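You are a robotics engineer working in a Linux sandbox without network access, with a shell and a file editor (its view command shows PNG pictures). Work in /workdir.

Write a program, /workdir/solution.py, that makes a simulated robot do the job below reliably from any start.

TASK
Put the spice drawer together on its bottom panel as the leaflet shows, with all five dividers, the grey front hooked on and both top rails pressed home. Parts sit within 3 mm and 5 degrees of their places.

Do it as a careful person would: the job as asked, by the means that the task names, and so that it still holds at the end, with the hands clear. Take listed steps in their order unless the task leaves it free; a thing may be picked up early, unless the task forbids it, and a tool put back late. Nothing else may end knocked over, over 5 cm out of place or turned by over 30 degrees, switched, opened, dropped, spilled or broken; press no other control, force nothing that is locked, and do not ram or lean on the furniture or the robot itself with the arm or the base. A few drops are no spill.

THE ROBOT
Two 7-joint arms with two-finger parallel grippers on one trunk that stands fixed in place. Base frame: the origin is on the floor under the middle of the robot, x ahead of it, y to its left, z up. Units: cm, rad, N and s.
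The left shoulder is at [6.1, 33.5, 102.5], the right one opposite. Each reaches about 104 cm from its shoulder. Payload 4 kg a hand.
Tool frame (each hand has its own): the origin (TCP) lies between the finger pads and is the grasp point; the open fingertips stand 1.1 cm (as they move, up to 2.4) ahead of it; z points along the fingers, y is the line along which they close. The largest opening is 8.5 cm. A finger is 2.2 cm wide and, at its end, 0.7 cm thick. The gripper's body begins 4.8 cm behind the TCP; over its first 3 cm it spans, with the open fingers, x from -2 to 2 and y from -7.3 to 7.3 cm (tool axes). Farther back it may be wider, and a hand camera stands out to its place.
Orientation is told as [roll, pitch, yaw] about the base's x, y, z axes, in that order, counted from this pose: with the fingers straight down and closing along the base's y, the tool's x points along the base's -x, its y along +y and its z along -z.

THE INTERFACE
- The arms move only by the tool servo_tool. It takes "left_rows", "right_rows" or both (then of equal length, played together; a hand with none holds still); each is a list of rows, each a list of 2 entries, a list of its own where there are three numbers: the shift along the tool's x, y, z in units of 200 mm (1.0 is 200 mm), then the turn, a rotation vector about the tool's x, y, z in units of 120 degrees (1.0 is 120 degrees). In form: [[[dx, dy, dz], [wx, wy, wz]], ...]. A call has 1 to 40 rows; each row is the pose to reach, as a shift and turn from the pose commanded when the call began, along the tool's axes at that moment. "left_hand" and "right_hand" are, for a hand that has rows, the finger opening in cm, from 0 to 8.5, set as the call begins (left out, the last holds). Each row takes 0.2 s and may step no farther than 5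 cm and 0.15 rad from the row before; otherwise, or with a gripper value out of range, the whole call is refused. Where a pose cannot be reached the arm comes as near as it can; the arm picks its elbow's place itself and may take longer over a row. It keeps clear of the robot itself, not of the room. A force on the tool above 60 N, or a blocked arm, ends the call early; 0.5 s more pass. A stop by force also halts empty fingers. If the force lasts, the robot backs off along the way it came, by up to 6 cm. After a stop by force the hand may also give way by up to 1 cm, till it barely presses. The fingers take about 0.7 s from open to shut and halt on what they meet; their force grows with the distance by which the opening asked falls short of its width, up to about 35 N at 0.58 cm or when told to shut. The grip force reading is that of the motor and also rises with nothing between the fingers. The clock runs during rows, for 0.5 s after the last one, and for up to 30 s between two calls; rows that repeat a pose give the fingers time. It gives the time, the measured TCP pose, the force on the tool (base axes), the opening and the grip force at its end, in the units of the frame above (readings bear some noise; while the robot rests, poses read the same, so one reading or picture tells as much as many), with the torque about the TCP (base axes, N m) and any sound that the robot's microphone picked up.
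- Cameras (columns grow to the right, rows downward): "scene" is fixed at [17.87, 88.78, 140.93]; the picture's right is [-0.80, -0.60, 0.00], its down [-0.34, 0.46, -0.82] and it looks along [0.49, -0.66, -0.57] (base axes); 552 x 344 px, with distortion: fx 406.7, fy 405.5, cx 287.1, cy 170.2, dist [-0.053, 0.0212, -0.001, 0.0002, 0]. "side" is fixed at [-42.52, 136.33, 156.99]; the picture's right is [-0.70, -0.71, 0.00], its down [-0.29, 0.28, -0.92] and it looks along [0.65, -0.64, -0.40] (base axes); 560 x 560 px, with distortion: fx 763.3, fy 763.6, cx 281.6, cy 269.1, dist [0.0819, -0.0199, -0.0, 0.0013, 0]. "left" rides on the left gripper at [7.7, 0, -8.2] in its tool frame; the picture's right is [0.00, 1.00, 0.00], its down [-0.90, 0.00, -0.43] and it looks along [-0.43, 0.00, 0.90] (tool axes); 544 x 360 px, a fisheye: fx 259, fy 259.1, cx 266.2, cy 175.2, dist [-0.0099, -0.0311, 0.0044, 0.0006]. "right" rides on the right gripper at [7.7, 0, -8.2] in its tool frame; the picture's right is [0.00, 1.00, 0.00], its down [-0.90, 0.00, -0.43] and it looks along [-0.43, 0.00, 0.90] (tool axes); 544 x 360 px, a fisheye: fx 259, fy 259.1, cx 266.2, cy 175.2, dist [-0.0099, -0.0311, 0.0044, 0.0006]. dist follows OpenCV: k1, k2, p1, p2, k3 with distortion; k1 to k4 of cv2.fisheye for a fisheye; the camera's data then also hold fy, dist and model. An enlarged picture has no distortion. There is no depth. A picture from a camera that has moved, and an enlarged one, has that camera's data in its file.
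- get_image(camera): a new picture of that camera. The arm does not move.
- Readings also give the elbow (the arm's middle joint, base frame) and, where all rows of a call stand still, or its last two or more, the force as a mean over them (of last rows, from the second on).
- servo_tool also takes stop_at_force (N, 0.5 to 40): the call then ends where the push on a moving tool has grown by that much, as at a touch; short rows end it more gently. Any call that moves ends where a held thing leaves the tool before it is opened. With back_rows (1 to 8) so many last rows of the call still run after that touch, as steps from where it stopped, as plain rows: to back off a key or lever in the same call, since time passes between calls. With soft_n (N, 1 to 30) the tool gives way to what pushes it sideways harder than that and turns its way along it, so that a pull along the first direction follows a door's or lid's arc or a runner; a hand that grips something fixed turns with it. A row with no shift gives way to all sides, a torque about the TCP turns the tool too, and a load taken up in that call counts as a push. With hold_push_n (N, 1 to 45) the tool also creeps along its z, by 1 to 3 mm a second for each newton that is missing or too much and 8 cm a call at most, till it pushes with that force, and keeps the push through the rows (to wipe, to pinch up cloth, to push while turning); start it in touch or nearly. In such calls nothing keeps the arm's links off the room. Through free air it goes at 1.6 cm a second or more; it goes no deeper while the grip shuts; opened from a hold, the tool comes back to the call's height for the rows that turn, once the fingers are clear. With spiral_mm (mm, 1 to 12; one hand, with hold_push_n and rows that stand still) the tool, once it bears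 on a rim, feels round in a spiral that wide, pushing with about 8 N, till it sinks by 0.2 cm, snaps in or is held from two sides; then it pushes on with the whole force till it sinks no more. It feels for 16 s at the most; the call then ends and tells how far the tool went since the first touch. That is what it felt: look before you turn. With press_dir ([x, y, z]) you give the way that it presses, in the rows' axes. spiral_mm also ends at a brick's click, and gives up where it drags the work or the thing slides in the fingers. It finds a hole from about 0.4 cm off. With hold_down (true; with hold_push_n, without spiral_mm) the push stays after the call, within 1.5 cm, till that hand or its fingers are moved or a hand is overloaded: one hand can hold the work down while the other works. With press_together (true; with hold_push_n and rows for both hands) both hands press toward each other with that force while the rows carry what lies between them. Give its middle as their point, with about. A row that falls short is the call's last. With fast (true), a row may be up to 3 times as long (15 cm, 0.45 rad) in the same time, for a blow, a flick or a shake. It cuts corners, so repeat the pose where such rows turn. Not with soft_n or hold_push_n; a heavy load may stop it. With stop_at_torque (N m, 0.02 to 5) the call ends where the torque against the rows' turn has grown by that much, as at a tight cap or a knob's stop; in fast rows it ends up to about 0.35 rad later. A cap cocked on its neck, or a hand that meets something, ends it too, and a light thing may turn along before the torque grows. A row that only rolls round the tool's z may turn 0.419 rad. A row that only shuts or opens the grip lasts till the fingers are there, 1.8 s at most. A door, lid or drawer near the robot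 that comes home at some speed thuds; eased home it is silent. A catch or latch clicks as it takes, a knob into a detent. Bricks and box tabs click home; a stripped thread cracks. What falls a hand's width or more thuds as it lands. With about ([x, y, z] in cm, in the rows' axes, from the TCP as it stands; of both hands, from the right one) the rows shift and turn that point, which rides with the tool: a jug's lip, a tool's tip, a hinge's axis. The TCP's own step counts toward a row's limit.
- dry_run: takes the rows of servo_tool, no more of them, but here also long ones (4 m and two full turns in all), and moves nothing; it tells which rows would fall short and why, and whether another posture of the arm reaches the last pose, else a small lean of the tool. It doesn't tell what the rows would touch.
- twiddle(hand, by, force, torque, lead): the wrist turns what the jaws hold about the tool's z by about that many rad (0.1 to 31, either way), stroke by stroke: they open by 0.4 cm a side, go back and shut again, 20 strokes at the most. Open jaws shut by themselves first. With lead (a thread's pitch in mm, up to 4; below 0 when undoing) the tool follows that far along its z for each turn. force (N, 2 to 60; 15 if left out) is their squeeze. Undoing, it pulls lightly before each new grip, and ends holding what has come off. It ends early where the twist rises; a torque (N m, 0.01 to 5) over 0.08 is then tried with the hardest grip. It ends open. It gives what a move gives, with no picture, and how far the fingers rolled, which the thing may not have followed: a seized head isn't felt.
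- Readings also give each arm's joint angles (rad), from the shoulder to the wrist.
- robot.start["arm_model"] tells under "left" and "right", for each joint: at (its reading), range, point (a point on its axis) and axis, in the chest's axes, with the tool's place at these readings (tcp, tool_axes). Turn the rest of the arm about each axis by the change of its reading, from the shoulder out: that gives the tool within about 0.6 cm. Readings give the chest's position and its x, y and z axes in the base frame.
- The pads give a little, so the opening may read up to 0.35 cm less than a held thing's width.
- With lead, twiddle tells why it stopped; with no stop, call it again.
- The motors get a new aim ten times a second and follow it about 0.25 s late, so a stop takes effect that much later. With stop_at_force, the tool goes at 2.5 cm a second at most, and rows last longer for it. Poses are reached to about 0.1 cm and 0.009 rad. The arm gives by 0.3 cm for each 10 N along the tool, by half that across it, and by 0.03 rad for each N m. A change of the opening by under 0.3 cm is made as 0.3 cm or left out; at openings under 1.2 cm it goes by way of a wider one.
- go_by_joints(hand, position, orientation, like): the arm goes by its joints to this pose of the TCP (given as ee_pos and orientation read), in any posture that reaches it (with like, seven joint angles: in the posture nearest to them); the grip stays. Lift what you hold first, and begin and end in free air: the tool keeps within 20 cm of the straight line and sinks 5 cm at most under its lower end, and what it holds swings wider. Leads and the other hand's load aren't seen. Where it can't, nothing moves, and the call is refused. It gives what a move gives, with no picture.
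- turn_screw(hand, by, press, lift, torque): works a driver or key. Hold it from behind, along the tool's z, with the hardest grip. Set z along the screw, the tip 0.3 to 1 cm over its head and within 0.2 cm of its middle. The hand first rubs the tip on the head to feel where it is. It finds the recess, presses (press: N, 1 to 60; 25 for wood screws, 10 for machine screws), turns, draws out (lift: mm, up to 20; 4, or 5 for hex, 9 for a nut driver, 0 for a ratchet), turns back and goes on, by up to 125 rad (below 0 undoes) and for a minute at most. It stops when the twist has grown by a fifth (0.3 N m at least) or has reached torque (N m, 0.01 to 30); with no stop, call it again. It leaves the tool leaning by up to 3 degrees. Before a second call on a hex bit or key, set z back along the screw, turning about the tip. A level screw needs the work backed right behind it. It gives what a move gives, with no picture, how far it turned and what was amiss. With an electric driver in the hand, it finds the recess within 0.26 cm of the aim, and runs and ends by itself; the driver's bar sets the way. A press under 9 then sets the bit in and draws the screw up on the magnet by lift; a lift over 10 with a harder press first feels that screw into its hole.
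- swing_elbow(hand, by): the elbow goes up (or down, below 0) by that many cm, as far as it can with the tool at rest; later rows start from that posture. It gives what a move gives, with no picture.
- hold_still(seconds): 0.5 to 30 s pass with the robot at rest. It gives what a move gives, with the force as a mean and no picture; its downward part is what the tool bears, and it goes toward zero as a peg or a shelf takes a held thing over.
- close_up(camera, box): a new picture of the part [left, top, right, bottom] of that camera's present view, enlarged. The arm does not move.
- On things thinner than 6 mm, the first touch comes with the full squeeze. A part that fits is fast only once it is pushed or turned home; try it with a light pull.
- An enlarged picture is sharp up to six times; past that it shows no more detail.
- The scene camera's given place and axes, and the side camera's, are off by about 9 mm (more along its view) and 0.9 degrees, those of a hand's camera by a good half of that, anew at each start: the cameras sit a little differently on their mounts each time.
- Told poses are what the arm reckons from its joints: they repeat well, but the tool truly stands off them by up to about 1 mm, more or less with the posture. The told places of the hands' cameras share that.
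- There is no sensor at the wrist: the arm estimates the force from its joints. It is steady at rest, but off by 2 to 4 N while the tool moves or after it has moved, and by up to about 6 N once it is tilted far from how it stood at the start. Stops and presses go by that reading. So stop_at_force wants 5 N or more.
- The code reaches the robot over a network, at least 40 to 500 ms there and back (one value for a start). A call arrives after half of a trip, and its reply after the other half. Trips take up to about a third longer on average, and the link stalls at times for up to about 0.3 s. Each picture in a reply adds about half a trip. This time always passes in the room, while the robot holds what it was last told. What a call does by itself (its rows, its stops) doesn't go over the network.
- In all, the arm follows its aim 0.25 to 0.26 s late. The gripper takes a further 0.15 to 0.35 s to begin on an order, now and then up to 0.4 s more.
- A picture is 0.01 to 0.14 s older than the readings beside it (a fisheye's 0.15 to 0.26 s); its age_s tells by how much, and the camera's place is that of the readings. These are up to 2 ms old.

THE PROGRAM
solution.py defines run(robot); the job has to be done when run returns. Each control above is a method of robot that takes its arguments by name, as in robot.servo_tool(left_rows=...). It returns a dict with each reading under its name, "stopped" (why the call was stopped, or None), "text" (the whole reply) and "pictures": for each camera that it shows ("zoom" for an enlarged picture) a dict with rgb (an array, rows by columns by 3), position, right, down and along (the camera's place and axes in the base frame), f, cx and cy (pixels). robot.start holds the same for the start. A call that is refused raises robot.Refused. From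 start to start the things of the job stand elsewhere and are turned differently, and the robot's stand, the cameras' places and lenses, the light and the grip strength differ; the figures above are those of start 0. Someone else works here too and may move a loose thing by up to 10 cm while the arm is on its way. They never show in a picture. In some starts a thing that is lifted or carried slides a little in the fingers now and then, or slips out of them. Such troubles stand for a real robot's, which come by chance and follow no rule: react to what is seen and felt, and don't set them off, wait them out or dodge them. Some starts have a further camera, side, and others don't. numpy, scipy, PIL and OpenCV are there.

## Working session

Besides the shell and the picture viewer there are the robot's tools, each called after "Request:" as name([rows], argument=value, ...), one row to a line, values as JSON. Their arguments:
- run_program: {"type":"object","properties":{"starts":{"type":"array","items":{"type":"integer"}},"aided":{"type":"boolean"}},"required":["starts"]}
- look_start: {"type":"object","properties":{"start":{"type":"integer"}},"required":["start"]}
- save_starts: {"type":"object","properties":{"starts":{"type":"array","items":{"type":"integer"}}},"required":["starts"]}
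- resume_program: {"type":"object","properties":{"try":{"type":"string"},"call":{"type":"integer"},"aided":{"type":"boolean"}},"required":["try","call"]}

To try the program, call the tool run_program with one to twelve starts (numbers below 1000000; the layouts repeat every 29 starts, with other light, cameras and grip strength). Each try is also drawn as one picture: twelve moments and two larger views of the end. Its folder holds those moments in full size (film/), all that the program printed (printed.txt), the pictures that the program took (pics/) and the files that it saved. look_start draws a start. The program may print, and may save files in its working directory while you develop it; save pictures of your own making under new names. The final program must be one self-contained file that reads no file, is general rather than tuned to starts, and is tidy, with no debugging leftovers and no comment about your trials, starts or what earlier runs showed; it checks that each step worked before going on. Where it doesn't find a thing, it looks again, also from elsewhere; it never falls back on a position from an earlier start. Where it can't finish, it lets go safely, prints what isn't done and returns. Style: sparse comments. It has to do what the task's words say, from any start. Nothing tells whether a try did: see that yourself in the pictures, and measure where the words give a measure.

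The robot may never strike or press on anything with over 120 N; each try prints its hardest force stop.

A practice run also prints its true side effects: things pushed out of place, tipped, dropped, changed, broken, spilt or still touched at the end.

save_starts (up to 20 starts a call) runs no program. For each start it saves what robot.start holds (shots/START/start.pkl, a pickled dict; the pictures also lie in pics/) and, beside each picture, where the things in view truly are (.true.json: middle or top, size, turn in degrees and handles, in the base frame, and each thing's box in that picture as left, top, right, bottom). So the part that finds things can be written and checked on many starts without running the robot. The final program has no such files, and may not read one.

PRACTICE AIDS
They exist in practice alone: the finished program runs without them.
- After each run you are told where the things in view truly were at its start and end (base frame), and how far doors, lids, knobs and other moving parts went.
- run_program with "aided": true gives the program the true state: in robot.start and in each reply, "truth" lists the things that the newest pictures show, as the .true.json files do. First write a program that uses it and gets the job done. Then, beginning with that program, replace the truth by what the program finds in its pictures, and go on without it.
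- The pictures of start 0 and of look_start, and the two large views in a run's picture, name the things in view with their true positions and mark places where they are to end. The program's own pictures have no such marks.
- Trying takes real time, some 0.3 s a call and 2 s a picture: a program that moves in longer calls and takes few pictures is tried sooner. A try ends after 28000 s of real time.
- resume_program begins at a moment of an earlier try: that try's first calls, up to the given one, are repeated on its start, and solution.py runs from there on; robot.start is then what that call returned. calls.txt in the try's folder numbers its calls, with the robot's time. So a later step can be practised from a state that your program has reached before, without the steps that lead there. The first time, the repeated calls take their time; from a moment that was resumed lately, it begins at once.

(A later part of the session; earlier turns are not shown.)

```bash
cd /workdir; cat src/f_plan.py
```

```text
QUARTER = math.pi / 2
# Places on the panel, in the order of the leaflet. The front takes either of its two.
SEATS = {
    "side": [flat(0, s * SIDE_Y, PANEL_TOP, (1 + s) * QUARTER) for s in SIGNS],
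    "end": [flat(s * END_X, 0, PANEL_TOP, s * QUARTER) for s in SIGNS],
    "dark": [flat(0, y, PANEL_TOP) for y in DARK_Y],
    "light": [flat(x, 0, PANEL_TOP, QUARTER) for x in LIGHT_X],
    "front": [flat(s * FRONT_X, 0, 0.25, s * QUARTER) for s in SIGNS],
    "rail": [flat(0, s * SIDE_Y, PANEL_TOP + WALL) for s in SIGNS],
}
COUNT = {"side": 2, "end": 2, "dark": 2, "light": 3, "front": 1, "rail": 2}
# How far above its seat a part first meets the others, and which of them guide it.
ENTRY = {"side": 1.2, "end": 5.6, "dark": 5.6, "light": 5.6, "front": 1.4, "rail": 0.8}
GUIDE = {"side": None, "end": "side", "dark": "end", "light": "side", "front": "end", "rail": "side"}
RACKED, RACK_FLOOR, RACK_TOP = ("side", "end", "dark", "light"), 0.8, 2.2
RACK = Shape([], [span((-12.5, 12.5), (-1.9, 1.9), (0, RACK_TOP))])
COMBS = Shape([span(around(s * 8.2, 1.3), (-2.2, 2.2), (0, RACK_TOP)) for s in SIGNS],
              [span((-9.5, 9.5), (-2.2, 2.2), (0, RACK_FLOOR))])
# Counted from where the panel lay at first: the leaflet, and the least x at which a part lies safely on the bench.
LEAFLET = Shape([], [span((17.5 + 0.7 * z, 45), (-27, 21), (0, z + 4)) for z in range(0, 25, 4)])
BRINK = -14.5
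TRUNK = Shape([], [span((-20, 14), (-24, 24), (0, 125))])

Move = collections.namedtuple("Move", "cost arm part goal grasp")


def hand_pose(p, heading, tilt):
    """The fingers point down and, by tilt, toward the heading; the camera rides on that side."""
    c, s = math.cos(tilt), math.sin(tilt)
    return flat(*p, heading) @ frame((0, 0, 0), np.array([[c, 0, s], [0, -1, 0], [s, 0, -c]]))


@functools.cache
def grasps(arm, kind):
    """Costs and tool poses of the grasps on a part's upper edge. The camera should see the part's far end."""
    costs, poses = [], []
    for s, tilt, ahead in itertools.product(SIGNS, (0.4, 0.55, 0.7, 0.85), (0,) if kind == "light" else (-2.5, 0, 2.5)):
        z = HEIGHT[kind] + 0.7 * (kind == "front")
        if kind == "rail":
            z = 0.2 + fingertip(THICK[kind]) * math.cos(tilt) + 1.1 * math.sin(tilt)
        G = hand_pose((s * (ahead - 1.3 * math.sin(tilt)), 0, z), (1 - s) * QUARTER, tilt)
        row = arm.lens.pixels(apply(inv(G @ arm.told_mount), (s * SHAPES[kind].hi[0], 0, HEIGHT[kind])))[1]
        costs.append(10 * (tilt - 0.6) ** 2 + 0.3 * abs(ahead) + np.clip((14 - row) / 6, 0, 5))
        poses.append(G)
    return np.array(costs), np.array(poses)


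def strain(arm, T, rise):
    """What it costs the arm to work between each of the poses T and a pose above it."""
    way = T[:, :3, :3] @ arm.kin.wrist + T[:, :3, 3] - arm.kin.shoulder
    low, high = np.linalg.norm(way, axis=1), np.linalg.norm(way + (0, 0, rise), axis=1)
    stretch = np.maximum(low, high)
    turn = np.arccos(np.clip((unit(T[:, :2, 0]) * unit(way[:, :2])).sum(1), -1, 1))
    cost = np.maximum(stretch - 64, 0) ** 2 / 30 + np.maximum(stretch - 69.5, 0) ** 2 + np.maximum(turn - 1.5, 0) ** 2
    return np.where((stretch > MAX_STRETCH) | (low < MIN_STRETCH), np.inf, cost)


def ways_round(kind):
    return (0, math.pi) if kind in ("dark", "light", "rail") else (0,)


def moves(arms, part, goal):
    """For each arm and each way round that the part fits: the arm, the goal, and the costs and poses of the grasps."""
    for arm in arms:
        costs, G = grasps(arm, part.kind)
        costs = costs + strain(arm, part.T @ G, 4) / 3 + 2 * arm.failed_at(part.T @ G)
        for turn in ways_round(part.kind):
            turned = goal @ flat(0, 0, 0, turn)
            yield arm, turned, costs + strain(arm, turned @ G, ENTRY[part.kind] + 0.6), G


def easy_moves(arms, part, goal):
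    """The ways for one arm to take the part and set it at the goal, the easiest first."""
    options = [Move(cost, arm, part, turned, G) for arm, turned, costs, poses in moves(arms, part, goal)
               for cost, G in zip(costs, poses) if cost < math.inf]
    for move in sorted(options, key=lambda m: m.cost)[:30]:
        poses = [part.T, raised(part.T, 4), move.goal, raised(move.goal, ENTRY[part.kind] + 0.6)]
        if all(move.arm.kin.posture(T @ move.grasp) is not None for T in poses):
            yield move


def share_out(arms, parts, goals):
    """Moves that take the parts to the goals, as many as can be and the hardest first."""
    table = [[next(easy_moves(arms, part, goal), None) for goal in goals] for part in parts]
    plans = [[table[i][j] for i, j in zip(some, order) if table[i][j]]
             for some in itertools.combinations(range(len(parts)), min(len(parts), len(goals)))
             for order in itertools.permutations(range(len(goals)), len(some))]
    return sorted(min(plans, key=lambda plan: (-len(plan), sum(m.cost for m in plan))), key=lambda m: -m.cost)


def watch_poses(arm, q, shape, T):
    """Where the other hand's camera sees a part at T from the side, clear of this arm in posture q; best first."""
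    free, busy, points = arm.other, arm.kin.skeleton(q), apply(T, shape.points[::2])
    hand, fingers = Body(gripper_shape(1, whole=True), [Node(arm.kin.forward(q)[0])]), gripper_shape(8.5)
    options = []
    for angle, distance, height, turn in itertools.product(
            np.arange(-0.25, 1.3, 0.25), (27, 34, 42), (BENCH + 17, BENCH + 26), (0, QUARTER, -QUARTER)):
        heading = (angle - QUARTER) * np.sign(free.kin.shoulder[1])
        lean = math.atan(distance / (height + 7 - T[2, 3])) - (0.55 if turn else 0.1)
        W = flat(*T[:2, 3], height, heading) @ pose((-distance, 0, 0), (0, -lean, 0)) @ hand_pose((0, 0, 0), turn, 0.25)
        if MIN_STRETCH + 2 < free.kin.stretch(W) < EASY_STRETCH:
            view = View(free.lens.picture, [Node(W), free.mount], [hand, Body(fingers, [Node(W)])])
            broadside = min(abs(unit(view.T[:3, 3] - T[:3, 3]) @ T[:3, 1]), 0.6)
            options.append((view.sees(points, border=20).mean() + broadside - distance / 200 - abs(yaw_of(W)) / 12, W))
    for _, W in sorted(options, key=lambda o: -o[0]):
        posture = free.kin.posture(W)
        if posture is not None:
            links = free.kin.skeleton(posture)
            if np.linalg.norm(links[:, None] - busy, axis=-1).min() > 19 and TRUNK.distance(links[8:]).min() > 9:
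                yield W


def room(shape, T, obstacles):
    """The least gap between the lower edges of a shape at T and the obstacles."""
    P = apply(T, shape.points[shape.points[:, 2] < 0.1][::2] + (0, 0, 1))
    return min([b.shape.distance(apply(inv(b.T), P)).min() for b in obstacles], default=9.0)


def finger_room(part, G, obstacles):
    """The least gap between the obstacles and the faces of a part where the grasp G holds it."""
    pads = itertools.product((-1.2, 0, 1.2), around(0, THICK[part.kind] / 2), (0, fingertip(THICK[part.kind])))
    P = apply(part.T @ G, list(pads))
    return min([b.shape.distance(apply(inv(b.T), P)).min() for b in obstacles], default=9.0)


def working_place(arms, T, parts, seats, obstacles):
    """Where to slide the panel so that the parts can be brought to their seats and the front has room."""

    def effort(kind, goal):
        costs = [c.min() for part in parts if part.kind == kind for _, _, c, _ in moves(arms, part, goal)]
        crowding = max(1.2 - room(SHAPES[kind], goal, obstacles), 0) if kind == "front" else 0
        return min(costs + [30]) + 12 * crowding if costs else 0

    def cost(shift):
        there = pose(shift) @ T
        gaps = [room(SHAPES["panel"], pose(t * np.array(shift)) @ T, obstacles) for t in (0, 0.33, 0.67, 1)]
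        work = sum((min if kind == "front" else max)(effort(kind, there @ seat) for seat in free)
                   for kind, free in seats.items() if free)
        return work + 15 * max(min(1.2, gaps[0]) - min(gaps), 0) + 0.7 * np.linalg.norm(shift) + any(shift)

    return pose(min(itertools.product(range(0, -15, -1), range(-5, 6), (0,)), key=cost)) @ T


def width_at(kind, G):
    return THICK[kind] if abs(G[1, 1]) > 0.5 else HEIGHT[kind]


def backed(G, distance):
    """A grasp, drawn straight off the side of the part that it comes from."""
    return pose(-distance * unit(G[:3, 2] * (0, 1, 1))) @ G


def stand_off(G):
    return backed(G, 6) @ pose((0, 0, -10))


def rolled(kind, quarters):
    """A part's pose after so many quarter turns about its length."""
    return pose((0, 0, HEIGHT[kind] / 2), (quarters * QUARTER, 0, 0)) @ pose((0, 0, -HEIGHT[kind] / 2))


@functools.cache
def any_grasps(kind):
    """Costs and tool poses of grasps from all four long sides of a part."""
    found = []
    for quarter, x, heading, tilt, depth in itertools.product(
            range(4), (0, 3.2, -3.2, 6.4, -6.4, 9.8, -9.8), (0, math.pi), (0, 0.3, 0.65), (0.47, 1.1, 1.7, 2.3)):
        width, height = (HEIGHT[kind], THICK[kind]) if quarter % 2 else (THICK[kind], HEIGHT[kind])
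        if width < 7 and (tilt < 0.5 or (depth > 1 and not quarter % 2)):
            tip = hand_pose((x, 0, (HEIGHT[kind] + height) / 2 - depth + 1.1 * math.sin(tilt)), heading, tilt)
            G = rolled(kind, quarter) @ tip @ pose((0, 0, -fingertip(width)))
            found.append(((x / 8) ** 2 + (1 + 3 * tilt) / depth + 0.3 * (x * math.cos(heading) > 0), G))
    return found


def gap(a, b):
    """The least gap between two bodies."""
    return min(q.shape.distance(apply(inv(q.T) @ p.T, p.shape.points)).min(initial=9) for p, q in ((a, b), (b, a)))


def hands_clear(kind, G, H):
    """Whether two hands can hold a part by these grasps at once, and each come to it and leave it."""

    def hand(grasp, back):
        return Body(solid_gripper(width_at(kind, grasp) + 1.6), [Node(backed(grasp, back))])

    return all(gap(hand(G, a), hand(H, b)) > 1.5 for a, b in ((0, 0), (5, 0), (0, 5)))


def opening_for(arm, part, G, obstacles):
    """How far to open the fingers to get at a fallen part by the grasp G; None if it can't be had so."""
    T, width = part.T @ G, width_at(part.kind, G)
    near = [b for b in obstacles if np.linalg.norm((b.T - T)[:2, 3]) < 40]

    def free(opening, back):
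        hand = Body(solid_gripper(opening), [Node(part.T @ backed(G, back))])
        return apply(hand.T, hand.shape.points)[:, 2].min() > BENCH and all(gap(hand, b) > -0.03 for b in near)

    if free(width, 0) and all(arm.kin.posture(P) is not None for P in (T, part.T @ backed(G, 6), raised(T, 8))):
        return next((width + play for play in (1.6, 1.0, 0.5) if all(free(width + play, d) for d in (0, 2, 5))), None)
    return None


def meeting_pose(giver, G, H, kind):
    """Where the giver, holding a part by G, can offer it to the other hand's grasp H; or None."""
    arms = (giver, giver.other)
    P = np.array([flat(56, y, BENCH + 25, yaw * math.pi / 6) @ pose(rotvec=(roll * math.pi / 8, 0, 0))
                  for y, yaw, roll in itertools.product((0, 10, -10), range(12), range(16))])
    P = P @ pose((0, 0, -HEIGHT[kind] / 2))
    costs, spread = np.abs(P[:, 1, 3]) / 20, 0
    for arm, grasp in zip(arms, (G, H)):
        T, side = P @ grasp, np.sign(arm.kin.shoulder[1])
        costs = costs + np.maximum(strain(arm, T, 0), strain(arm, P @ stand_off(grasp), 0))
        costs = costs + 4 * (1 - T[:, :3, 2] @ unit((0.4, -0.65 * side, -0.65))) + 50 * (T[:, 2, 2] > 0.1)
        spread = spread + side * (T[:, :3, :3] @ arm.kin.wrist + T[:, :3, 3])[:, 1]
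    costs[spread < 20] = np.inf
    for k in np.argsort(costs)[:min(12, (costs < 8).sum())]:
        postures = [arm.kin.posture(P[k] @ T) for pair in ((G, H), (stand_off(G), stand_off(H)))
                    for arm, T in zip(arms, pair)]
        if all(q is not None for q in postures):
            first, second = (arm.kin.skeleton(q) for arm, q in zip(arms, postures))
            if np.linalg.norm(first[:13, None] - second[:13], axis=-1).min() > 20:
                return P[k]
    return None


def in_turn(kind, options, finals):
    """Arms and grasps for a stray part: those of the final moves, then those that need one handover, then the rest."""
    yield from ((move.arm, move.grasp) for move in finals)
    later = []
    for _, arm, G in sorted(options, key=lambda o: o[0]):
        if any(move.arm is not arm and hands_clear(kind, G, move.grasp) for move in finals):
            yield arm, G
        else:
            later.append((arm, G))
    yield from later


def free_grasps(arms, part, obstacles, finals=()):
    """The arms, grasps and openings by which a stray part can be had, best first."""
    options = [(cost + strain(arm, T[None], 8)[0] / 3 + 3 * (1 + T[2, 2]), arm, G)
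               for arm in arms for cost, G in any_grasps(part.kind) for T in [part.T @ G] if T[2, 2] < -0.3]
    for arm, G in in_turn(part.kind, [o for o in options if o[0] < math.inf], finals):
        T = part.T @ G
        opening = T[2, 2] < -0.3 and not arm.failed_at(T) and opening_for(arm, part, G, obstacles)
        if opening:
            yield arm, G, opening


def swept(shape, T, shift, kind=None):
    return [Body(shape, [Node(pose(t * np.array(shift)) @ T)], kind) for t in np.linspace(0, 1, 7)]


def pushing_poses(part, way):
    """Poses of the shut fingers just behind the end of a part that is to be pushed this way."""
    end = -part.shape.hi[0] * np.sign(way @ part.T[:3, 0])
    across = np.cross((0, 0, 1), way) * np.sign(way[0])
    for lean, depth, height, turn in itertools.product((0, 0.3, 0.55), (0.6, 0.15), (0.5, 0.75, 0.25), (1, 3, 0, 2)):
        tip = apply(part.T, (end, 0, height * HEIGHT[part.kind])) - (1.7 + 1.5 * lean) * way
        tip[2] = max(tip[2] - depth, BENCH + 0.15) + 1.2 * math.sin(lean)
        yield pose(tip, -lean * across) @ hand_pose((0, 0, fingertip(0)), yaw_of(part.T) + turn * QUARTER, 0)


def shoves(arms, part, obstacles, least_x):
    """Lengthwise pushes that would bring a stray part to where a grasp is free: the arm, its pose and its shift."""
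    near = [b for b in obstacles if np.linalg.norm((b.T - part.T)[:2, 3]) < 45]
    for distance, s in itertools.product((4, 6, 8, 10), SIGNS):
        way = s * unit(part.T[:3, 0] * (1, 1, 0))
        path, shift = swept(part.shape, part.T, distance * way, part.kind), (distance + 1.2) * way
        blocked = any(gap(p, b) < min(gap(part, b), 0) - 0.2 for p in path for b in near)
        if blocked or path[-1].T[0, 3] < least_x or next(free_grasps(arms, path[-1], near), None) is None:
            continue
        for T, arm in itertools.product(pushing_poses(part, way), arms):
            if arm.failed_at(T) or any(arm.kin.posture(P) is None for P in (T, raised(T, 7), pose(shift) @ T)):
                continue
            down, along = (swept(solid_gripper(0), T, d) for d in ((0, 0, 6), shift))
            if all(gap(hand, b) > 0.05 for hands, bodies in ((along, near), (down, near + [part]))
                   for hand in hands for b in bodies):
                yield arm, T, shift
```

```bash
cd /workdir; sed -n 1,340p src/g_job.py
```

```text
# Kinds that stand together, and where to look first for them, counted sideways from the panel.
GROUPS = {("dark", "light"): -25, ("side", "end"): 28, ("front",): 48, ("rail",): -38}
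# Shifts tried after a part has landed on a rim: away from the end that was caught, and across the part at that end.
NUDGES = [(0, 0), (0.05, 0), (0, 0.1), (0, -0.1), (0.12, 0), (-0.1, 0), (0, 0.17), (0, -0.17), (0.2, 0), (-0.2, 0)]
TIPS = [(-11, 0, 0), (11, 0, 0)]
# The point of the tool about which a held part turns when one of its ends is caught.
PADS = np.array([0, 0, 2.0])


def floor_of(kind):
    return BENCH + RACK_FLOOR * (kind in RACKED)


def on_bench(T):
    return flat(*T[:2, 3], BENCH, yaw_of(T))


def group_of(kind):
    return next(kinds for kinds in GROUPS if kind in kinds)


class Job:
    def __init__(self, robot):
        readings = dict(robot.start)
        self.arms = [Arm(robot, hand, readings) for hand in HANDS]
        self.arms[0].other, self.arms[1].other = self.arms[::-1]
        self.base = Node(flat(65, 20, BENCH))
        self.panel = Body(SHAPES["panel"], [self.base], "panel")
        self.loose, self.placed, self.strays, self.racks = [], [], [], []
        self.centre = self.base.T[:2, 3]
        self.random = np.random.default_rng(0)

    @property
    def drawer(self):
        return [self.panel] + self.placed

    @property
    def scene(self):
        return self.drawer + self.loose + self.strays

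    def left_to_fit(self, kind):
        return COUNT[kind] - sum(b.kind == kind for b in self.placed)

    def unfound(self, kind):
        return self.left_to_fit(kind) - sum(b.kind == kind for b in self.loose + self.strays)

    def free_seats(self, kind):
        return [seat for seat in SEATS[kind] if self.left_to_fit(kind) and all(b.seat is not seat for b in self.placed)]

    def fly(self, arm, *poses, grip=None, height=15):
        """Goes to the poses by way of a level at which the hand and its load clear all parts."""
        level = BENCH + max(height, 10.5 - arm.hold[:3, 3] @ poses[0][2, :3] if arm.load else 0)

        def route():
            up, over = (arm.drawn_in(raised(T, max(level - T[2, 3], 0)), 72) for T in (arm.aim, poses[0]))
            return [up], [over, *poses]

        try:
            arm.travel(*route(), grip)
        except Stuck:
            arm.travel(*route(), grip)

    def park(self, arm):
        """Takes the hand out of the way, and untwists the arm."""
        T = hand_pose((49, 46 * np.sign(arm.kin.shoulder[1]), BENCH + 31), 0, 0)
        if np.linalg.norm(arm.T[:3, 3] - T[:3, 3]) > 3:
            self.fly(arm, T)
            if np.abs(arm.q - arm.kin.posture(T)).max() > 1.7:
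                arm.jump(T)

    # Finding things

    def spots(self, first):
        """Points of the bench to look at: the given one, then others by their distance from it."""
        x, y = self.centre
        grid = [(x + dx, y + dy) for dx in (-8, 8, 22) for dy in range(-52, 70, 15) if y + dy > BENCH_END + 3]
        return [tuple(first)] + sorted(grid, key=lambda p: np.hypot(1.5 * (p[0] - first[0]), p[1] - first[1]))

    def view_from(self, arm, T, sigma=(0,) * 6):
        """A view from T, or from as near to it as the arm comes."""
        with contextlib.suppress(Stuck):
            self.fly(arm, arm.drawn_in(T), grip=8.5)
        return arm.look(sigma=sigma)

    def view_of(self, spot, arm=None):
        T = hand_pose((min(spot[0] - 8, self.centre[0] + 16), max(spot[1], BENCH_END + 7), BENCH + 26), 0, 0.5)
        if arm is None:
            left, right = self.arms
            near_enough = left.kin.stretch(T) < max(EASY_STRETCH + 4, right.kin.stretch(T))
            arm = left if near_enough or not right.calibrated else right
        self.park(arm.other)
        return self.view_from(arm, T)

    def find_drawer(self):
        arm, before = self.arms[0], self.base.T
        for spot in self.spots(before[:2, 3])[:12]:
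            view = self.view_of(spot, arm)
            if self.placed:
                kind = "rail" if self.left_to_fit("rail") < 2 else "side"
                found = standing([view], kind, BENCH + SEATS[kind][0][2, 3], [], 5)
                found = [b.T @ inv(seat) for _, b in found[:4] for seat in SEATS[kind]] + [before]
            else:
                found = [b.T for _, b in standing([view], "panel", BENCH, [], 3)[:1]]
            fits = []
            for T, turn in itertools.product(found, (0, math.pi)):
                self.base.T = T @ flat(0, 0, 0, turn)
                if not self.placed or abs(yaw_of(inv(before) @ self.base.T)) < QUARTER:
                    fits.append((self.locate([view]), self.base.T))
            score, self.base.T = max(fits + [(0.78, before)], key=lambda f: f[0])
            if score > 0.78:
                return
        raise Trouble("the bottom panel was not found")

    def locate(self, views):
        """Fits the drawer to the views. Returns how well it fits."""
        scene = self.scene + [arm.load for arm in self.arms if arm.load]
        if self.arms[0].calibrated:
            self.base.T = on_bench(self.base.T)
        self.base.loosen((0.5, 0.5, 0.05, 0.001, 0.001, 0.03))
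        fit(views, self.drawer, scene, widths=(0.4, 0.2, 0.1, 0.05, 0.035))
        self.base.T = flat(*self.base.T[:3, 3], yaw_of(self.base.T))
        return support(views, self.drawer, scene)

    def calibrate(self, arm):
        """Finds how the hand's camera sits on its mount, from views of the drawer from several sides."""
        for _ in range(3):
            self.park(arm.other)
            views, before = [], self.base.T
            way = math.atan2(*(before[:3, 3] - arm.kin.shoulder)[1::-1])
            for heading, tilt, back in ((0, 0.45, 3), (1.2, 0.6, 5), (-1.2, 0.6, 5), (0, 0.8, 10)):
                T = flat(*before[:3, 3], way + heading) @ hand_pose((-back, 0, 15 + 5 * bool(self.placed)), 0, tilt)
                if arm.kin.stretch(T) > EASY_STRETCH + 6:
                    T = flat(*before[:3, 3], way + heading / 3) @ hand_pose((-back, 0, 22), 0, tilt + 0.25)
                views.append(self.view_from(arm, T, (0.02, 0.02, 0.02, 0.0005, 0.0005, 0.0005)))
            self.base.T = on_bench(before)
            self.base.loosen((0.1, 0.1, 0, 0, 0, 0.01) if arm.other.calibrated else (1, 1, 0, 0, 0, 0.03))
            fit(views, self.drawer, self.scene, widths=(0.8, 0.4, 0.2, 0.1, 0.05, 0.035))
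            if min(support([view], self.drawer, self.scene) for view in views) > 0.77:
                arm.mount.loosen((0,) * 6)
                arm.calibrated = True
                return
            arm.mount.T, self.base.T = arm.told_mount, before
            self.find_drawer()
        raise Trouble(f"the {arm.hand} camera could not be calibrated")

    def search(self, kinds, first=None):
        """Looks over the bench until all loose parts of these kinds are known."""
        spots = self.spots(self.centre + (2, GROUPS[kinds]) if first is None else first)
        seen = []
        while any(self.unfound(kind) for kind in kinds):
            if not spots or len(seen) > 24:
                raise Trouble(f"a {' or '.join(k for k in kinds if self.unfound(k))} was not found")
            seen.append(spots.pop(0))
            view = self.view_of(seen[-1])
            found = [f for kind in kinds if self.unfound(kind)
                     for f in standing([view], kind, floor_of(kind), self.scene, COUNT[kind] + 3)]
            doubtful = []
            for score, body in sorted(found, key=lambda f: -f[0]):
                kind, (x, y) = body.kind, body.T[:2, 3]
                if score < 0.6 or not BENCH_END < y < self.centre[1] + 72 or x > self.centre[0] + 30:
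                    continue
                if not self.unfound(kind) or buried(kind, body.T, self.scene, THICK[kind] / 2 + 0.15):
                    continue
                off_centre = min(math.dist((x, y), spot) for spot in seen) > 5
                if score > (0.9 if off_centre else 0.84) and math.dist((x, y), view.T[:2, 3]) < 28:
                    self.loose.append(body)
                    if kind in RACKED:
                        self.racks.append(Body(RACK, [Node(raised(body.T, -RACK_FLOOR))]))
                elif off_centre:
                    doubtful.append(body)
            spots[:0] = [tuple(b.T[:2, 3]) for b in doubtful if self.unfound(b.kind)][:1]

    def confirm(self, part, view):
        """Refines a loose part's place from close by. Returns whether it faces the way that it seemed to."""
        node, level, fits = part.chain[0], flat(*part.T[:2, 3], floor_of(part.kind), yaw_of(part.T)), []
        for turn in (0, math.pi) if part.kind in ("side", "end") else (0,):
            node.T = level @ flat(0, 0, 0, turn)
            node.loosen((0.5, 0.5, 0, 0, 0, 0.03))
            fit([view], [part], self.scene, widths=(0.3, 0.15, 0.07, 0.035))
            fits.append((support([view], [part], self.scene), turn, node.T))
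        score, turn, node.T = max(fits, key=lambda f: f[0])
        if score < 0.78:
            raise Trouble(f"the {part.kind} is not where it was")
        return not turn

    def measure_hold(self, arm, views):
        """Finds how the held part lies in the fingers. Its own hand sees it edge-on, and so can't see it pitch."""
        part, node = arm.load, arm.load.chain[1]
        part.chain[0] = views[0].chain[0]
        alone, pivot, start, fits = len(views) == 1, apply(inv(node.T), PADS), node.T, []
        for pitch, drop in itertools.product((0,) if alone else (0, -0.05, 0.05, -0.12, 0.12), (0, 0.5, 1, 1.5, -0.5)):
            node.T = start @ pose(pivot - (0, 0, drop), (0, pitch, 0)) @ pose(-pivot)
            node.loosen((0.03, 0.05, 0.3, 0.001, 0.002, 0.004) if alone else (0.2, 0.05, 0.3, 0.001, 0.03, 0.004))
            fit(views, [part], self.scene, widths=(0.3, 0.15, 0.07, 0.035))
            fits.append((support(views, [part], self.scene) + 0.04 * (not fits), node.T))
            if fits[-1][0] > 0.95:
                break
        score, T = max(fits, key=lambda f: f[0])
        node.T = T if score > 0.75 else start
        return score > 0.75

    def glance(self, arm):
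        return self.measure_hold(arm, [arm.look()])

    def sight(self, arm, zoom=False):
        """Measures the held part and the drawer with both hands' cameras."""
        part, views, before = arm.load, [arm.look()], self.base.T
        part.chain[0] = views[0].chain[0]
        corners = itertools.product(*zip(part.shape.lo - (3, 2, 4), part.shape.hi + (3, 2, 1)))
        views.append(arm.other.look(apply(part.T, list(corners)), (0.2, 0.2, 0.2, 0.003, 0.003, 0.003)))
        if zoom:
            s, x = np.sign(inv(arm.hold)[0, 0]), part.shape.hi[0]
            end = itertools.product((s * (x - 5), s * (x + 1.5)), (-2, 2), (-1, HEIGHT[part.kind]))
            views.append(arm.look(apply(part.T, list(end))))
            views[2].chain[0] = part.chain[0]
        if self.locate(views) < 0.72:
            self.base.T = before
            raise Trouble("the drawer is not where it was")
        views[1].chain[0].loosen((0,) * 6)
        return self.measure_hold(arm, views)

    def check_hold(self, arm, measured):
        moved = twist(pose(-PADS) @ arm.hold @ inv(arm.load.first_hold) @ pose(PADS))
        if not measured or np.linalg.norm(moved[:3]) > 0.6 or np.linalg.norm(moved[3:]) > 0.15:
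            raise Slipped(f"the {arm.load.kind} slid in the fingers")

    # Moving things

    def make_room(self):
        """Slides the panel with the fingertips to where the arms reach all round it."""
        arm, seats = self.arms[0], {kind: self.free_seats(kind) for kind in SEATS}
        obstacles = self.racks + [b for b in self.loose if b.kind not in RACKED]
        goal = working_place(self.arms, self.base.T, self.loose, seats, obstacles)[:2, 3]
        for near_enough in (0.5, 1.2, 1.2):
            shift = np.r_[goal - self.base.T[:2, 3], 0]
            if np.linalg.norm(shift) < near_enough:
                return
            self.park(arm.other)
            top = PANEL_TOP + HEIGHT["dark"] * (self.left_to_fit("dark") < 2) + fingertip(6.5)
            presses = [self.base.T @ hand_pose((0, 0, top), heading, 0) for heading in (0, math.pi)]
            T = arm.drawn_in(max(presses, key=lambda T: T[:2, 0] @ (T[:2, 3] - arm.kin.shoulder[:2])), 70)
            self.fly(arm, raised(T, 1), grip=6.5)
            arm.move(raised(T, -0.8), pace=0.3, stop_at_force=6)
            arm.move(*[arm.aim] * 5, pose(shift + 0.5 * unit(shift)) @ arm.aim, pace=0.5, hold_push_n=20)
            arm.move(raised(arm.aim, 1), pace=0.3)
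            arm.go(frame(arm.T[:3, 3] + (0, 0, 2), T[:3, :3]))
            self.base.T = pose(shift) @ self.base.T
            self.find_drawer()

    def plan(self, kind):
        for last_try in (False, True):
            goals = [self.base.T @ seat for seat in self.free_seats(kind)]
            if kind == "front" and not last_try:
                goals = [goal for goal in goals if room(SHAPES[kind], goal, self.racks) > 0.4]
            plan = share_out(self.arms, [b for b in self.loose if b.kind == kind], goals)
            if plan:
                return plan[0]
            self.make_room()
        raise Trouble(f"no arm can bring the {kind} to its place")

    def close_on(self, arm, part, G, sigma, least_support):
        """Brings the open fingers to the grasp, shuts them, and measures how the part lies between them."""
        if arm.move(part.T @ G, stop_at_force=8, pace=0.5):
            raise Trouble(f"the fingers met something on their way to the {part.kind}")
        arm.grip(0)
        view, seen, others = arm.look(), Body(part.shape, [Node(part.T, sigma)]), [b for b in self.scene if b is not part]
        fit([view], [seen], others)
        if abs(arm.opening - width_at(part.kind, G)) > 0.25 or support([view], [seen], others) < least_support:
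            raise Trouble(f"the fingers did not close on the {part.kind}")
        arm.load, arm.load_width, part.first_hold = part, arm.opening, inv(view.chain[0].T) @ seen.T
        part.chain = [view.chain[0], Node(part.first_hold)]

    def take(self, kind):
        """Grips a loose part of this kind where it stands. Returns the move to go on with, or None."""
        move = self.plan(kind)
        arm, part, G = move.arm, move.part, move.grasp
        grasp = part.T @ G
        neighbours = [b for b in self.scene + self.racks * (kind not in RACKED) if b is not part]
        self.park(arm.other)
        try:
            self.fly(arm, arm.drawn_in(raised(grasp, 9), 71), grip=THICK[kind] + 1.8)
            if not self.confirm(part, arm.look()):
                return None
            play = np.clip(finger_room(part, G, neighbours) - 1.05, 0.2, 0.9)
            arm.go(raised(part.T @ G, 3.5), grip=THICK[kind] + 2 * play)
            self.close_on(arm, part, G, (0.2, 0.2, 0.03, 0.005, 0.003, 0.02), 0.75)
        except Trouble as trouble:
            print(f"Looking again: {trouble}.")
            self.release(arm, THICK[kind])
            arm.bad_grasps.append(grasp)
            self.loose = [b for b in self.loose if b.kind not in group_of(kind)]
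            self.search(group_of(kind), grasp[:2, 3])
            return None
        self.loose.remove(part)
        part.home = part.T
        return move

    def release(self, arm, width, way=(0, 0, 3.5)):
        """Lets go and draws the hand off. Fingers that shut on nothing stay shut, so as not to push what lies by them."""
        if arm.load:
            arm.unload()
        arm.play([arm.T] * 2)
        if arm.opening > 0.3:
            arm.grip(min(max(width + 1.4, arm.opening + 0.3), 8.5))
        arm.move(pose(way) @ arm.aim, pace=2)

    def put_back(self, arm):
        """Sets the held part down where it was taken from. Returns whether it sits there."""
        part = arm.load
        if np.linalg.norm((arm.T @ arm.hold - part.home)[:2, 3]) > 1:
            arm.go(raised(arm.aim, 1.5), pace=0.5)
            self.park(arm.other)
            self.fly(arm, arm.drawn_in(raised(part.home, 3) @ inv(arm.hold), 72))
            self.glance(arm)
        arm.go(raised(part.home, 2) @ inv(arm.hold), pace=1)
        self.settle(arm, raised(part.home, 2))
        return self.sink(arm, part.home, self.glance)

    # Getting back a part that was dropped

    def seek(self, part):
        """Finds a stray part, from views all round the place where it was lost."""
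        lost, others = part.T, [b for b in self.scene if b is not part]
        arm = min(self.arms, key=lambda a: math.dist(a.kin.shoulder, lost[:3, 3]))
        for shift in ((0, 0), (-4, 9), (-4, -9), (6, 0)):
            views = [self.view_of(lost[:2, 3] + shift + d, arm) for d in ((-6, -4), (2, -12), (6, 4), (-2, 12))]
            nodes = [self.base] + [view.chain[0] for view in views]
            for node in nodes:
                node.loosen((0.12, 0.12, 0.12, 0.004, 0.004, 0.004))
            aligned = self.locate(views) > 0.72
            for node in nodes:
                node.T = node.T if aligned else node.prior
                node.loosen((0,) * 6)
            for b in self.loose:
                refit(views, b, others)
            seats = [raised(self.base.T @ seat, z) for seat in self.free_seats(part.kind) for z in (0, ENTRY[part.kind])]
            T = fallen(views, part.kind, others, lost, [part.home] + seats)
            if T is not None:
```

```bash
cd /workdir; sed -n 341,700p src/g_job.py
```

```text
                rolls = [T @ rolled(part.kind, k) for k in range(4 if part.kind == "rail" else 1)]
                part.chain = [Node(max(rolls, key=lambda T: T[2, 2]))]
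                return
        raise Trouble(f"the dropped {part.kind} was not found")

    def approach(self, arm, part, G, opening):
        """Looks at a stray part from just off the grasp, and grips it."""
        arm.go(part.T @ backed(G, 6), grip=opening)
        part.chain[-1].loosen((0.15, 0.15, 0.15, 0.01, 0.005, 0.005))
        fit([arm.look()], [part], self.scene)
        arm.go(part.T @ backed(G, 3))
        self.close_on(arm, part, G, (0.15, 0.15, 0.15, 0.02, 0.01, 0.01), 0)
        # The pads centre the part and square it.
        off = twist(arm.hold @ G) * (1, 0, 1, 0, 1, 0)
        part.first_hold = part.chain[1].T = pose(off[:3], off[3:]) @ inv(G)

    def pick_up(self, part, finals):
        """Lifts a stray part by a grasp that is free, and returns the arm and the grasp; or else pushes it clear."""
        obstacles = [b for b in self.scene if b is not part] + [Body(COMBS, rack.chain) for rack in self.racks]
        obstacles.append(Body(LEAFLET, [Node(flat(*self.centre, BENCH))]))
        for arm, G, opening in free_grasps(self.arms, part, obstacles, finals):
            T, out = part.T @ G, part.T @ backed(G, 6)
            self.park(arm.other)
            try:
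                self.fly(arm, out, grip=opening)
                self.approach(arm, part, G, opening)
            except Trouble:
                self.release(arm, opening - 1.4, (out - T)[:3, 3])
                arm.bad_grasps.append(T)
                raise
            self.strays.remove(part)
            arm.go(raised(arm.aim, 2.5), pace=0.6)
            return arm, G
        for arm, T, shift in itertools.islice(shoves(self.arms, part, obstacles, self.centre[0] + BRINK), 1):
            self.park(arm.other)
            arm.bad_grasps.append(T)
            self.fly(arm, raised(T, 6), grip=0)
            if not arm.move(T, pace=0.5, stop_at_force=6):
                arm.move(pose(shift) @ T, pace=0.5, stop_at_force=7)
            arm.move(pose(-0.5 * unit(shift)) @ arm.aim, pose((0, 0, 6) - 0.5 * unit(shift)) @ arm.aim, pace=2)
        raise Trouble(f"no grasp on the {part.kind} was free")

    def offer(self, giver, G, opening):
        """Holds the load out to the other hand, which stops well short of the grasp G. Returns its view, or None."""
        part, held = giver.load, inv(giver.hold)
        P = meeting_pose(giver, held, G, part.kind)
        if P is None:
            return None
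        try:
            self.park(giver.other)
            self.fly(giver, P @ held, height=22)
            self.fly(giver.other, P @ stand_off(G), grip=opening)
        except Stuck:
            return None
        views = [giver.look(), giver.other.look()]
        part.chain[0] = views[0].chain[0]
        part.chain[1].loosen((0.3, 0.3, 0.3, 0.03, 0.03, 0.03))
        fit(views, [part], self.scene, widths=(0.4, 0.2, 0.1, 0.05))
        return views[1]

    def find_holes(self, arm, grasp):
        """Shows a held rail's faces to the cameras to find its underside. Returns the grasp as it truly is."""
        part, contrasts = arm.load, {}
        for k in range(4):
            hidden = (arm.hold @ rolled("rail", k))[2, 2] < 0.6
            sides = [rolled("rail", k + 2) @ hand_pose((0, 0, 1.3), heading, 0) for heading in (0, math.pi) if hidden]
            view = next(filter(None, (self.offer(arm, G, 8.5) for G in sides)), None) or arm.look()
            contrasts[k] = hole_contrast(view, arm.T @ arm.hold @ rolled("rail", k))
            if contrasts[k] > 0.6:
                break
        k = max(contrasts, key=contrasts.get)
        part.first_hold = part.chain[1].T = arm.hold @ rolled("rail", k)
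        self.park(arm.other)
        return inv(arm.hold) if k else grasp

    def hand_over(self, giver, finals):
        """Passes the held part to the other hand. Returns that arm and its grasp."""
        part, taker, held = giver.load, giver.other, inv(giver.hold)

        def leave(arm, G, width):
            self.release(arm, width, (part.T @ (backed(G, 6) - G))[:3, 3])
            arm.move(arm.aim @ pose((0, 0, -10)))

        options = [(cost, taker, G) for cost, G in any_grasps(part.kind) if cost < 2.5 and abs(G[0, 3] - held[0, 3]) > 5]
        offered = (G for arm, G in in_turn(part.kind, options, finals) if arm is taker
                   and hands_clear(part.kind, held, G) and self.offer(giver, G, width_at(part.kind, G) + 1.6))
        for G in itertools.islice(offered, 4):
            try:
                self.approach(taker, part, G, width_at(part.kind, G) + 1.6)
            except Trouble as trouble:
                print(f"Trying again: {trouble}.")
                leave(taker, G, width_at(part.kind, G))
                continue
            giver.load = None
            leave(giver, held, giver.load_width)
            self.park(giver)
            return taker, G
        raise Trouble(f"the {part.kind} could not be passed to the {taker.hand} hand")

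    def retrieve(self, part):
        """Picks up a stray part and passes it on until a hand holds it upright. Returns the move to go on with, or None."""
        self.seek(part)
        if part.kind != "rail" and self.admit(part):
            return None
        at_home = Body(part.shape, [Node(part.home)], part.kind)
        finals = sorted((move for seat in self.free_seats(part.kind) for move in
                         itertools.islice(easy_moves(self.arms, at_home, self.base.T @ seat), 10)), key=lambda m: m.cost)
        try:
            arm, grasp = self.pick_up(part, finals)
            if part.kind == "rail":
                grasp = self.find_holes(arm, grasp)
            for _ in range(5):
                for move in finals:
                    if move.grasp is grasp:
                        return move._replace(part=part)
                arm, grasp = self.hand_over(arm, finals)
            raise Trouble(f"no hand gets hold of the {part.kind} the right way up")
        except Trouble as trouble:
            print(f"Looking again: {trouble}.")
            self.withdraw()
            self.strays = [part]
            return None

    # Fitting parts

    def target(self, kind, seat):
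        """The seat, shifted with the walls that guide the part."""
        walls = [b for b in self.placed if b.kind == GUIDE[kind]]
        if not walls:
            return self.base.T @ seat
        tips = []
        for tip in apply(seat, TIPS):
            wall = min(walls, key=lambda b: abs(apply(inv(b.seat), tip)[1]))
            tips.append(apply(wall.chain[1].T @ inv(wall.seat), tip))
        way = tips[1] - tips[0]
        return self.base.T @ flat(*np.mean(tips, 0)[:2], seat[2, 3], math.atan2(way[1], way[0]))

    def settle(self, arm, goal):
        """Brings the held part to the goal. The joints stick a little, so each try comes in afresh."""
        aim = goal @ inv(arm.hold)
        for k in range(10):
            miss = twist(inv(goal) @ arm.T @ arm.hold)
            if abs(miss[5]) < 0.0015 + 0.0002 * k and np.abs(miss[3:5]).max() < 0.006:
                break
            arm.play([raised(aim, 0.8) @ pose((0, 0, 0), self.random.normal(0, 0.02, 3)), aim, aim])
        for k in range(12):
            miss = twist(inv(goal) @ arm.T @ arm.hold)
            if np.abs(miss[:2]).max() < 0.02 + 0.002 * k and abs(miss[2]) < 0.08:
                break
            aim = frame((goal - arm.T @ arm.hold + arm.T)[:3, 3], arm.aim[:3, :3])
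            away = np.r_[self.random.normal(0, 0.3, 2), self.random.uniform(0.5, 1)]
            arm.play([pose(away) @ aim, aim, aim])

    def heights(self, arm, goal):
        """How far the two ends of the held part are above the goal."""
        return apply(inv(goal) @ arm.T @ arm.hold, TIPS)[:, 2]

    def enter(self, arm, seat):
        """Lowers the held part a little way into its grooves or onto its pegs, circling to find them."""
        kind, caught = arm.load.kind, 0
        entry = ENTRY[kind]
        # The front comes down with its foot swung out, clear of the panel's edge.
        lean = pose((0, 0, 5.2)) @ pose(rotvec=(-0.025 * (kind == "front"), 0, 0)) @ pose((0, 0, -5.2))
        depth = min(0.65, entry - 0.3)
        for along, across in NUDGES:
            arm.go(raised(self.target(kind, seat), entry + 0.3) @ lean @ inv(arm.hold), pace=1.5)
            self.check_hold(arm, self.sight(arm, zoom=True))
            nudge = flat(along * (-caught or 1), across / (1 + abs(caught)), 0, across * caught / 22)
            self.settle(arm, raised(self.target(kind, seat), entry + 0.3) @ nudge @ lean)
            top = arm.aim
            circling = [(min(0.12, 0.015 * (31 - k)), 1.1 * k, 0.2 + (depth + 0.1) * k / 31) for k in range(32)]
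            rows = [pose((r * math.cos(a), r * math.sin(a), -drop)) @ top for r, a, drop in circling]
            arm.play(rows + rows[-1:])
            self.sight(arm)
            heights = self.heights(arm, self.base.T @ seat)
            if heights.max() < entry - depth / 2:
                return
            caught = np.sign(heights[1] - heights[0]) * (np.ptp(heights) > 0.15)
            arm.go(raised(top, 0.3))
        raise Trouble(f"the {kind} does not go in")

    def sink(self, arm, goal, measure):
        """Lowers the held part to the goal, working it past what it catches on. Returns whether it sits."""
        line = arm.aim
        for k, (along, across) in enumerate(NUDGES):
            if k:
                arm.go(raised(arm.T, 0.4))
            aim = frame(np.r_[line[:2, 3] + goal[:2, :2] @ (along, across), arm.aim[2, 3]], line[:3, :3])
            arm.move(aim, raised(aim, -self.heights(arm, goal).mean() - 0.2), pace=0.25, stop_at_force=7)
            if self.heights(arm, goal).max() > 0.2:
                measure(arm)
            if self.heights(arm, goal).max() < 0.2 + 0.01 * k:
                return True
        return False

    def push(self, arm, force):
        arm.play([arm.aim] * 10, hold_push_n=force, press_dir=(-arm.aim[2, :3]).tolist())

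    def press_home(self, arm, rail, snaps):
        """Presses a rail with the shut fingertips until it snaps."""
        lean = arm.aim[:3, :3]
        corners = apply(frame((0, 0, 0), lean), [(x, 0, fingertip(0)) for x in (-1.1, 1.1)])
        tip = corners[corners[:, 2].argmin()]
        for x in (0, -PEG_X / 2, PEG_X / 2, -PEG_X, PEG_X, 0):
            T = frame(apply(rail.T, (x, 0, HEIGHT["rail"])) - tip, lean)
            if arm.snaps > snaps or arm.kin.stretch(raised(T, 2)) > MAX_STRETCH:
                continue
            arm.go(raised(T, 2))
            arm.grip(0)
            arm.move(raised(T, -0.5), pace=0.3, stop_at_force=6)
            for force in (25, 45):
                if arm.snaps == snaps:
                    self.push(arm, force)
            arm.go(raised(T, 2))
        if arm.snaps == snaps:
            print("A rail was pressed hard all along, but gave no snap.")

    def fit_part(self, arm, seat):
        kind, snaps = arm.load.kind, arm.snaps
        over = raised(self.target(kind, seat), max(ENTRY[kind] + 2, 7.6 * (kind == "front")))
        over = over @ pose((0, -0.7 * (kind == "front"), 0)) @ inv(arm.hold)
        midway = pose((min(self.base.T[0, 3] - over[0, 3], 0), 0, 0)) @ over
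        self.fly(arm, raised(midway, BENCH + 10.5 - (over @ arm.hold)[2, 3]), arm.drawn_in(raised(over, 3), 72),
                 arm.drawn_in(over, 72))
        for W in itertools.islice(watch_poses(arm, arm.q, arm.load.shape, arm.T @ arm.hold), 4):
            with contextlib.suppress(Stuck):
                self.fly(arm.other, W, grip=8.5)
                break
        self.check_hold(arm, self.sight(arm))
        if kind == "front":
            arm.go(raised(self.target(kind, seat), ENTRY[kind] + 0.5) @ pose((0, -0.6, 0)) @ inv(arm.hold), pace=1.5)
        self.enter(arm, seat)
        if not self.sink(arm, self.base.T @ seat, self.sight):
            raise Trouble(f"the {kind} sticks above its seat")
        for force in {"rail": (12, 20, 28), "front": ()}.get(kind, (8,)):
            if arm.snaps == snaps:
                self.push(arm, force)
        self.release(arm, THICK[kind])

    def admit(self, part, slack=0.3):
        """Counts a stray part as fitted if it sits at a free seat. Returns whether it does."""
        for seat, turn in itertools.product(self.free_seats(part.kind), ways_round(part.kind)):
            miss = twist(inv(self.base.T @ seat) @ part.T @ flat(0, 0, 0, turn))
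            if np.abs(miss * (1, 1, 1, 4, 10, 10)).max() < slack:
                node = Node(seat, (0.05, 0.05, 0, 0.02 * (part.kind == "front"), 0, 0.003))
                node.T = seat @ flat(miss[0], miss[1], 0, miss[5])
                part.seat, part.chain = seat, [self.base, node]
                self.strays.remove(part)
                self.placed.append(part)
                return True
        return False

    def check(self, arm, part, seat, snapped):
        """Looks at a part that was let go on its seat. Returns whether it sits there."""
        node, fits = part.chain[0], [(0.6, raised(part.T, 0 if snapped else 3))]
        for rise in (6, 7):
            arm.move(arm.drawn_in(raised(arm.aim, rise), 71))
            views = [arm.look()]
            self.locate(views)
            for height in [0] if snapped else np.arange(0, ENTRY[part.kind] + 0.4, 0.4):
                node.T = raised(self.target(part.kind, seat), height)
                node.loosen((0.15, 0.15, 0.15, 0.02, 0.01, 0.01))
                fit(views, [part], self.scene)
                score = support(views, [part], self.scene)
                fits.append((score - 0.18 * (height > 0), node.T))
                if score > 0.9:
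                    break
            node.T = max(fits, key=lambda f: f[0])[1]
            if self.admit(part, 1.5 if snapped else 0.3):
                return True
        return False

    def fit_next(self, kind):
        """One try at fitting a part of this kind."""
        self.search(group_of(kind))
        move = self.retrieve(self.strays[0]) if self.strays else self.take(kind)
        if move is None:
            return
        arm, part, seat, snaps, seated = move.arm, move.part, inv(self.base.T) @ move.goal, move.arm.snaps, True
        try:
            arm.go(raised(arm.aim, 2.5), pace=0.8)
            self.check_hold(arm, self.glance(arm))
            self.fit_part(arm, seat)
        except Trouble as trouble:
            print(f"Trying again: {trouble}.")
            seated, back = arm.snaps > snaps, False
            with contextlib.suppress(Slipped):
                back = arm.load and not seated and self.put_back(arm)
            self.release(arm, THICK[kind])
            if back:
                part.chain, slid = [Node(part.home)], isinstance(trouble, Slipped)
                # A rail that does not go in may lie on the wrong face.
                (self.strays if kind == "rail" and not slid else self.loose).append(part)
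                if not slid:
                    arm.bad_grasps.append(part.home @ move.grasp)
                    self.find_drawer()
                return
        self.strays.append(part)
        if seated and self.check(arm, part, seat, arm.snaps > snaps) and kind == "rail":
            self.press_home(arm, part, snaps)
        self.park(arm.other)

    def assemble(self):
        self.find_drawer()
        self.calibrate(self.arms[0])
        self.centre = self.base.T[:2, 3]
        for kinds in list(GROUPS)[:3]:
            self.search(kinds)
        self.make_room()
        self.calibrate(self.arms[1])
        for kind in SEATS:
            for _ in range(COUNT[kind] + 8):
                if self.left_to_fit(kind):
                    self.fit_next(kind)
            if self.left_to_fit(kind):
                raise Trouble(f"the {kind} could not be fitted")
        self.find_drawer()

    def withdraw(self):
        """Sets down what a hand still holds, and takes both hands away."""
        for arm in self.arms:
            with contextlib.suppress(Trouble):
                if arm.load:
                    arm.move(raised(arm.aim, BENCH - arm.aim[2, 3]), pace=0.5, stop_at_force=6)
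                    self.release(arm, arm.load_width)
            with contextlib.suppress(Trouble):
                self.park(arm)


def run(robot):
    job = Job(robot)
    try:
        job.assemble()
        print("The drawer is assembled.")
    except Trouble as trouble:
        todo = ", ".join(f"{job.left_to_fit(kind)} {kind}" for kind in SEATS if job.left_to_fit(kind))
        print(f"Not done: {trouble}. Still to fit: {todo or 'nothing'}.")
    job.withdraw()
```

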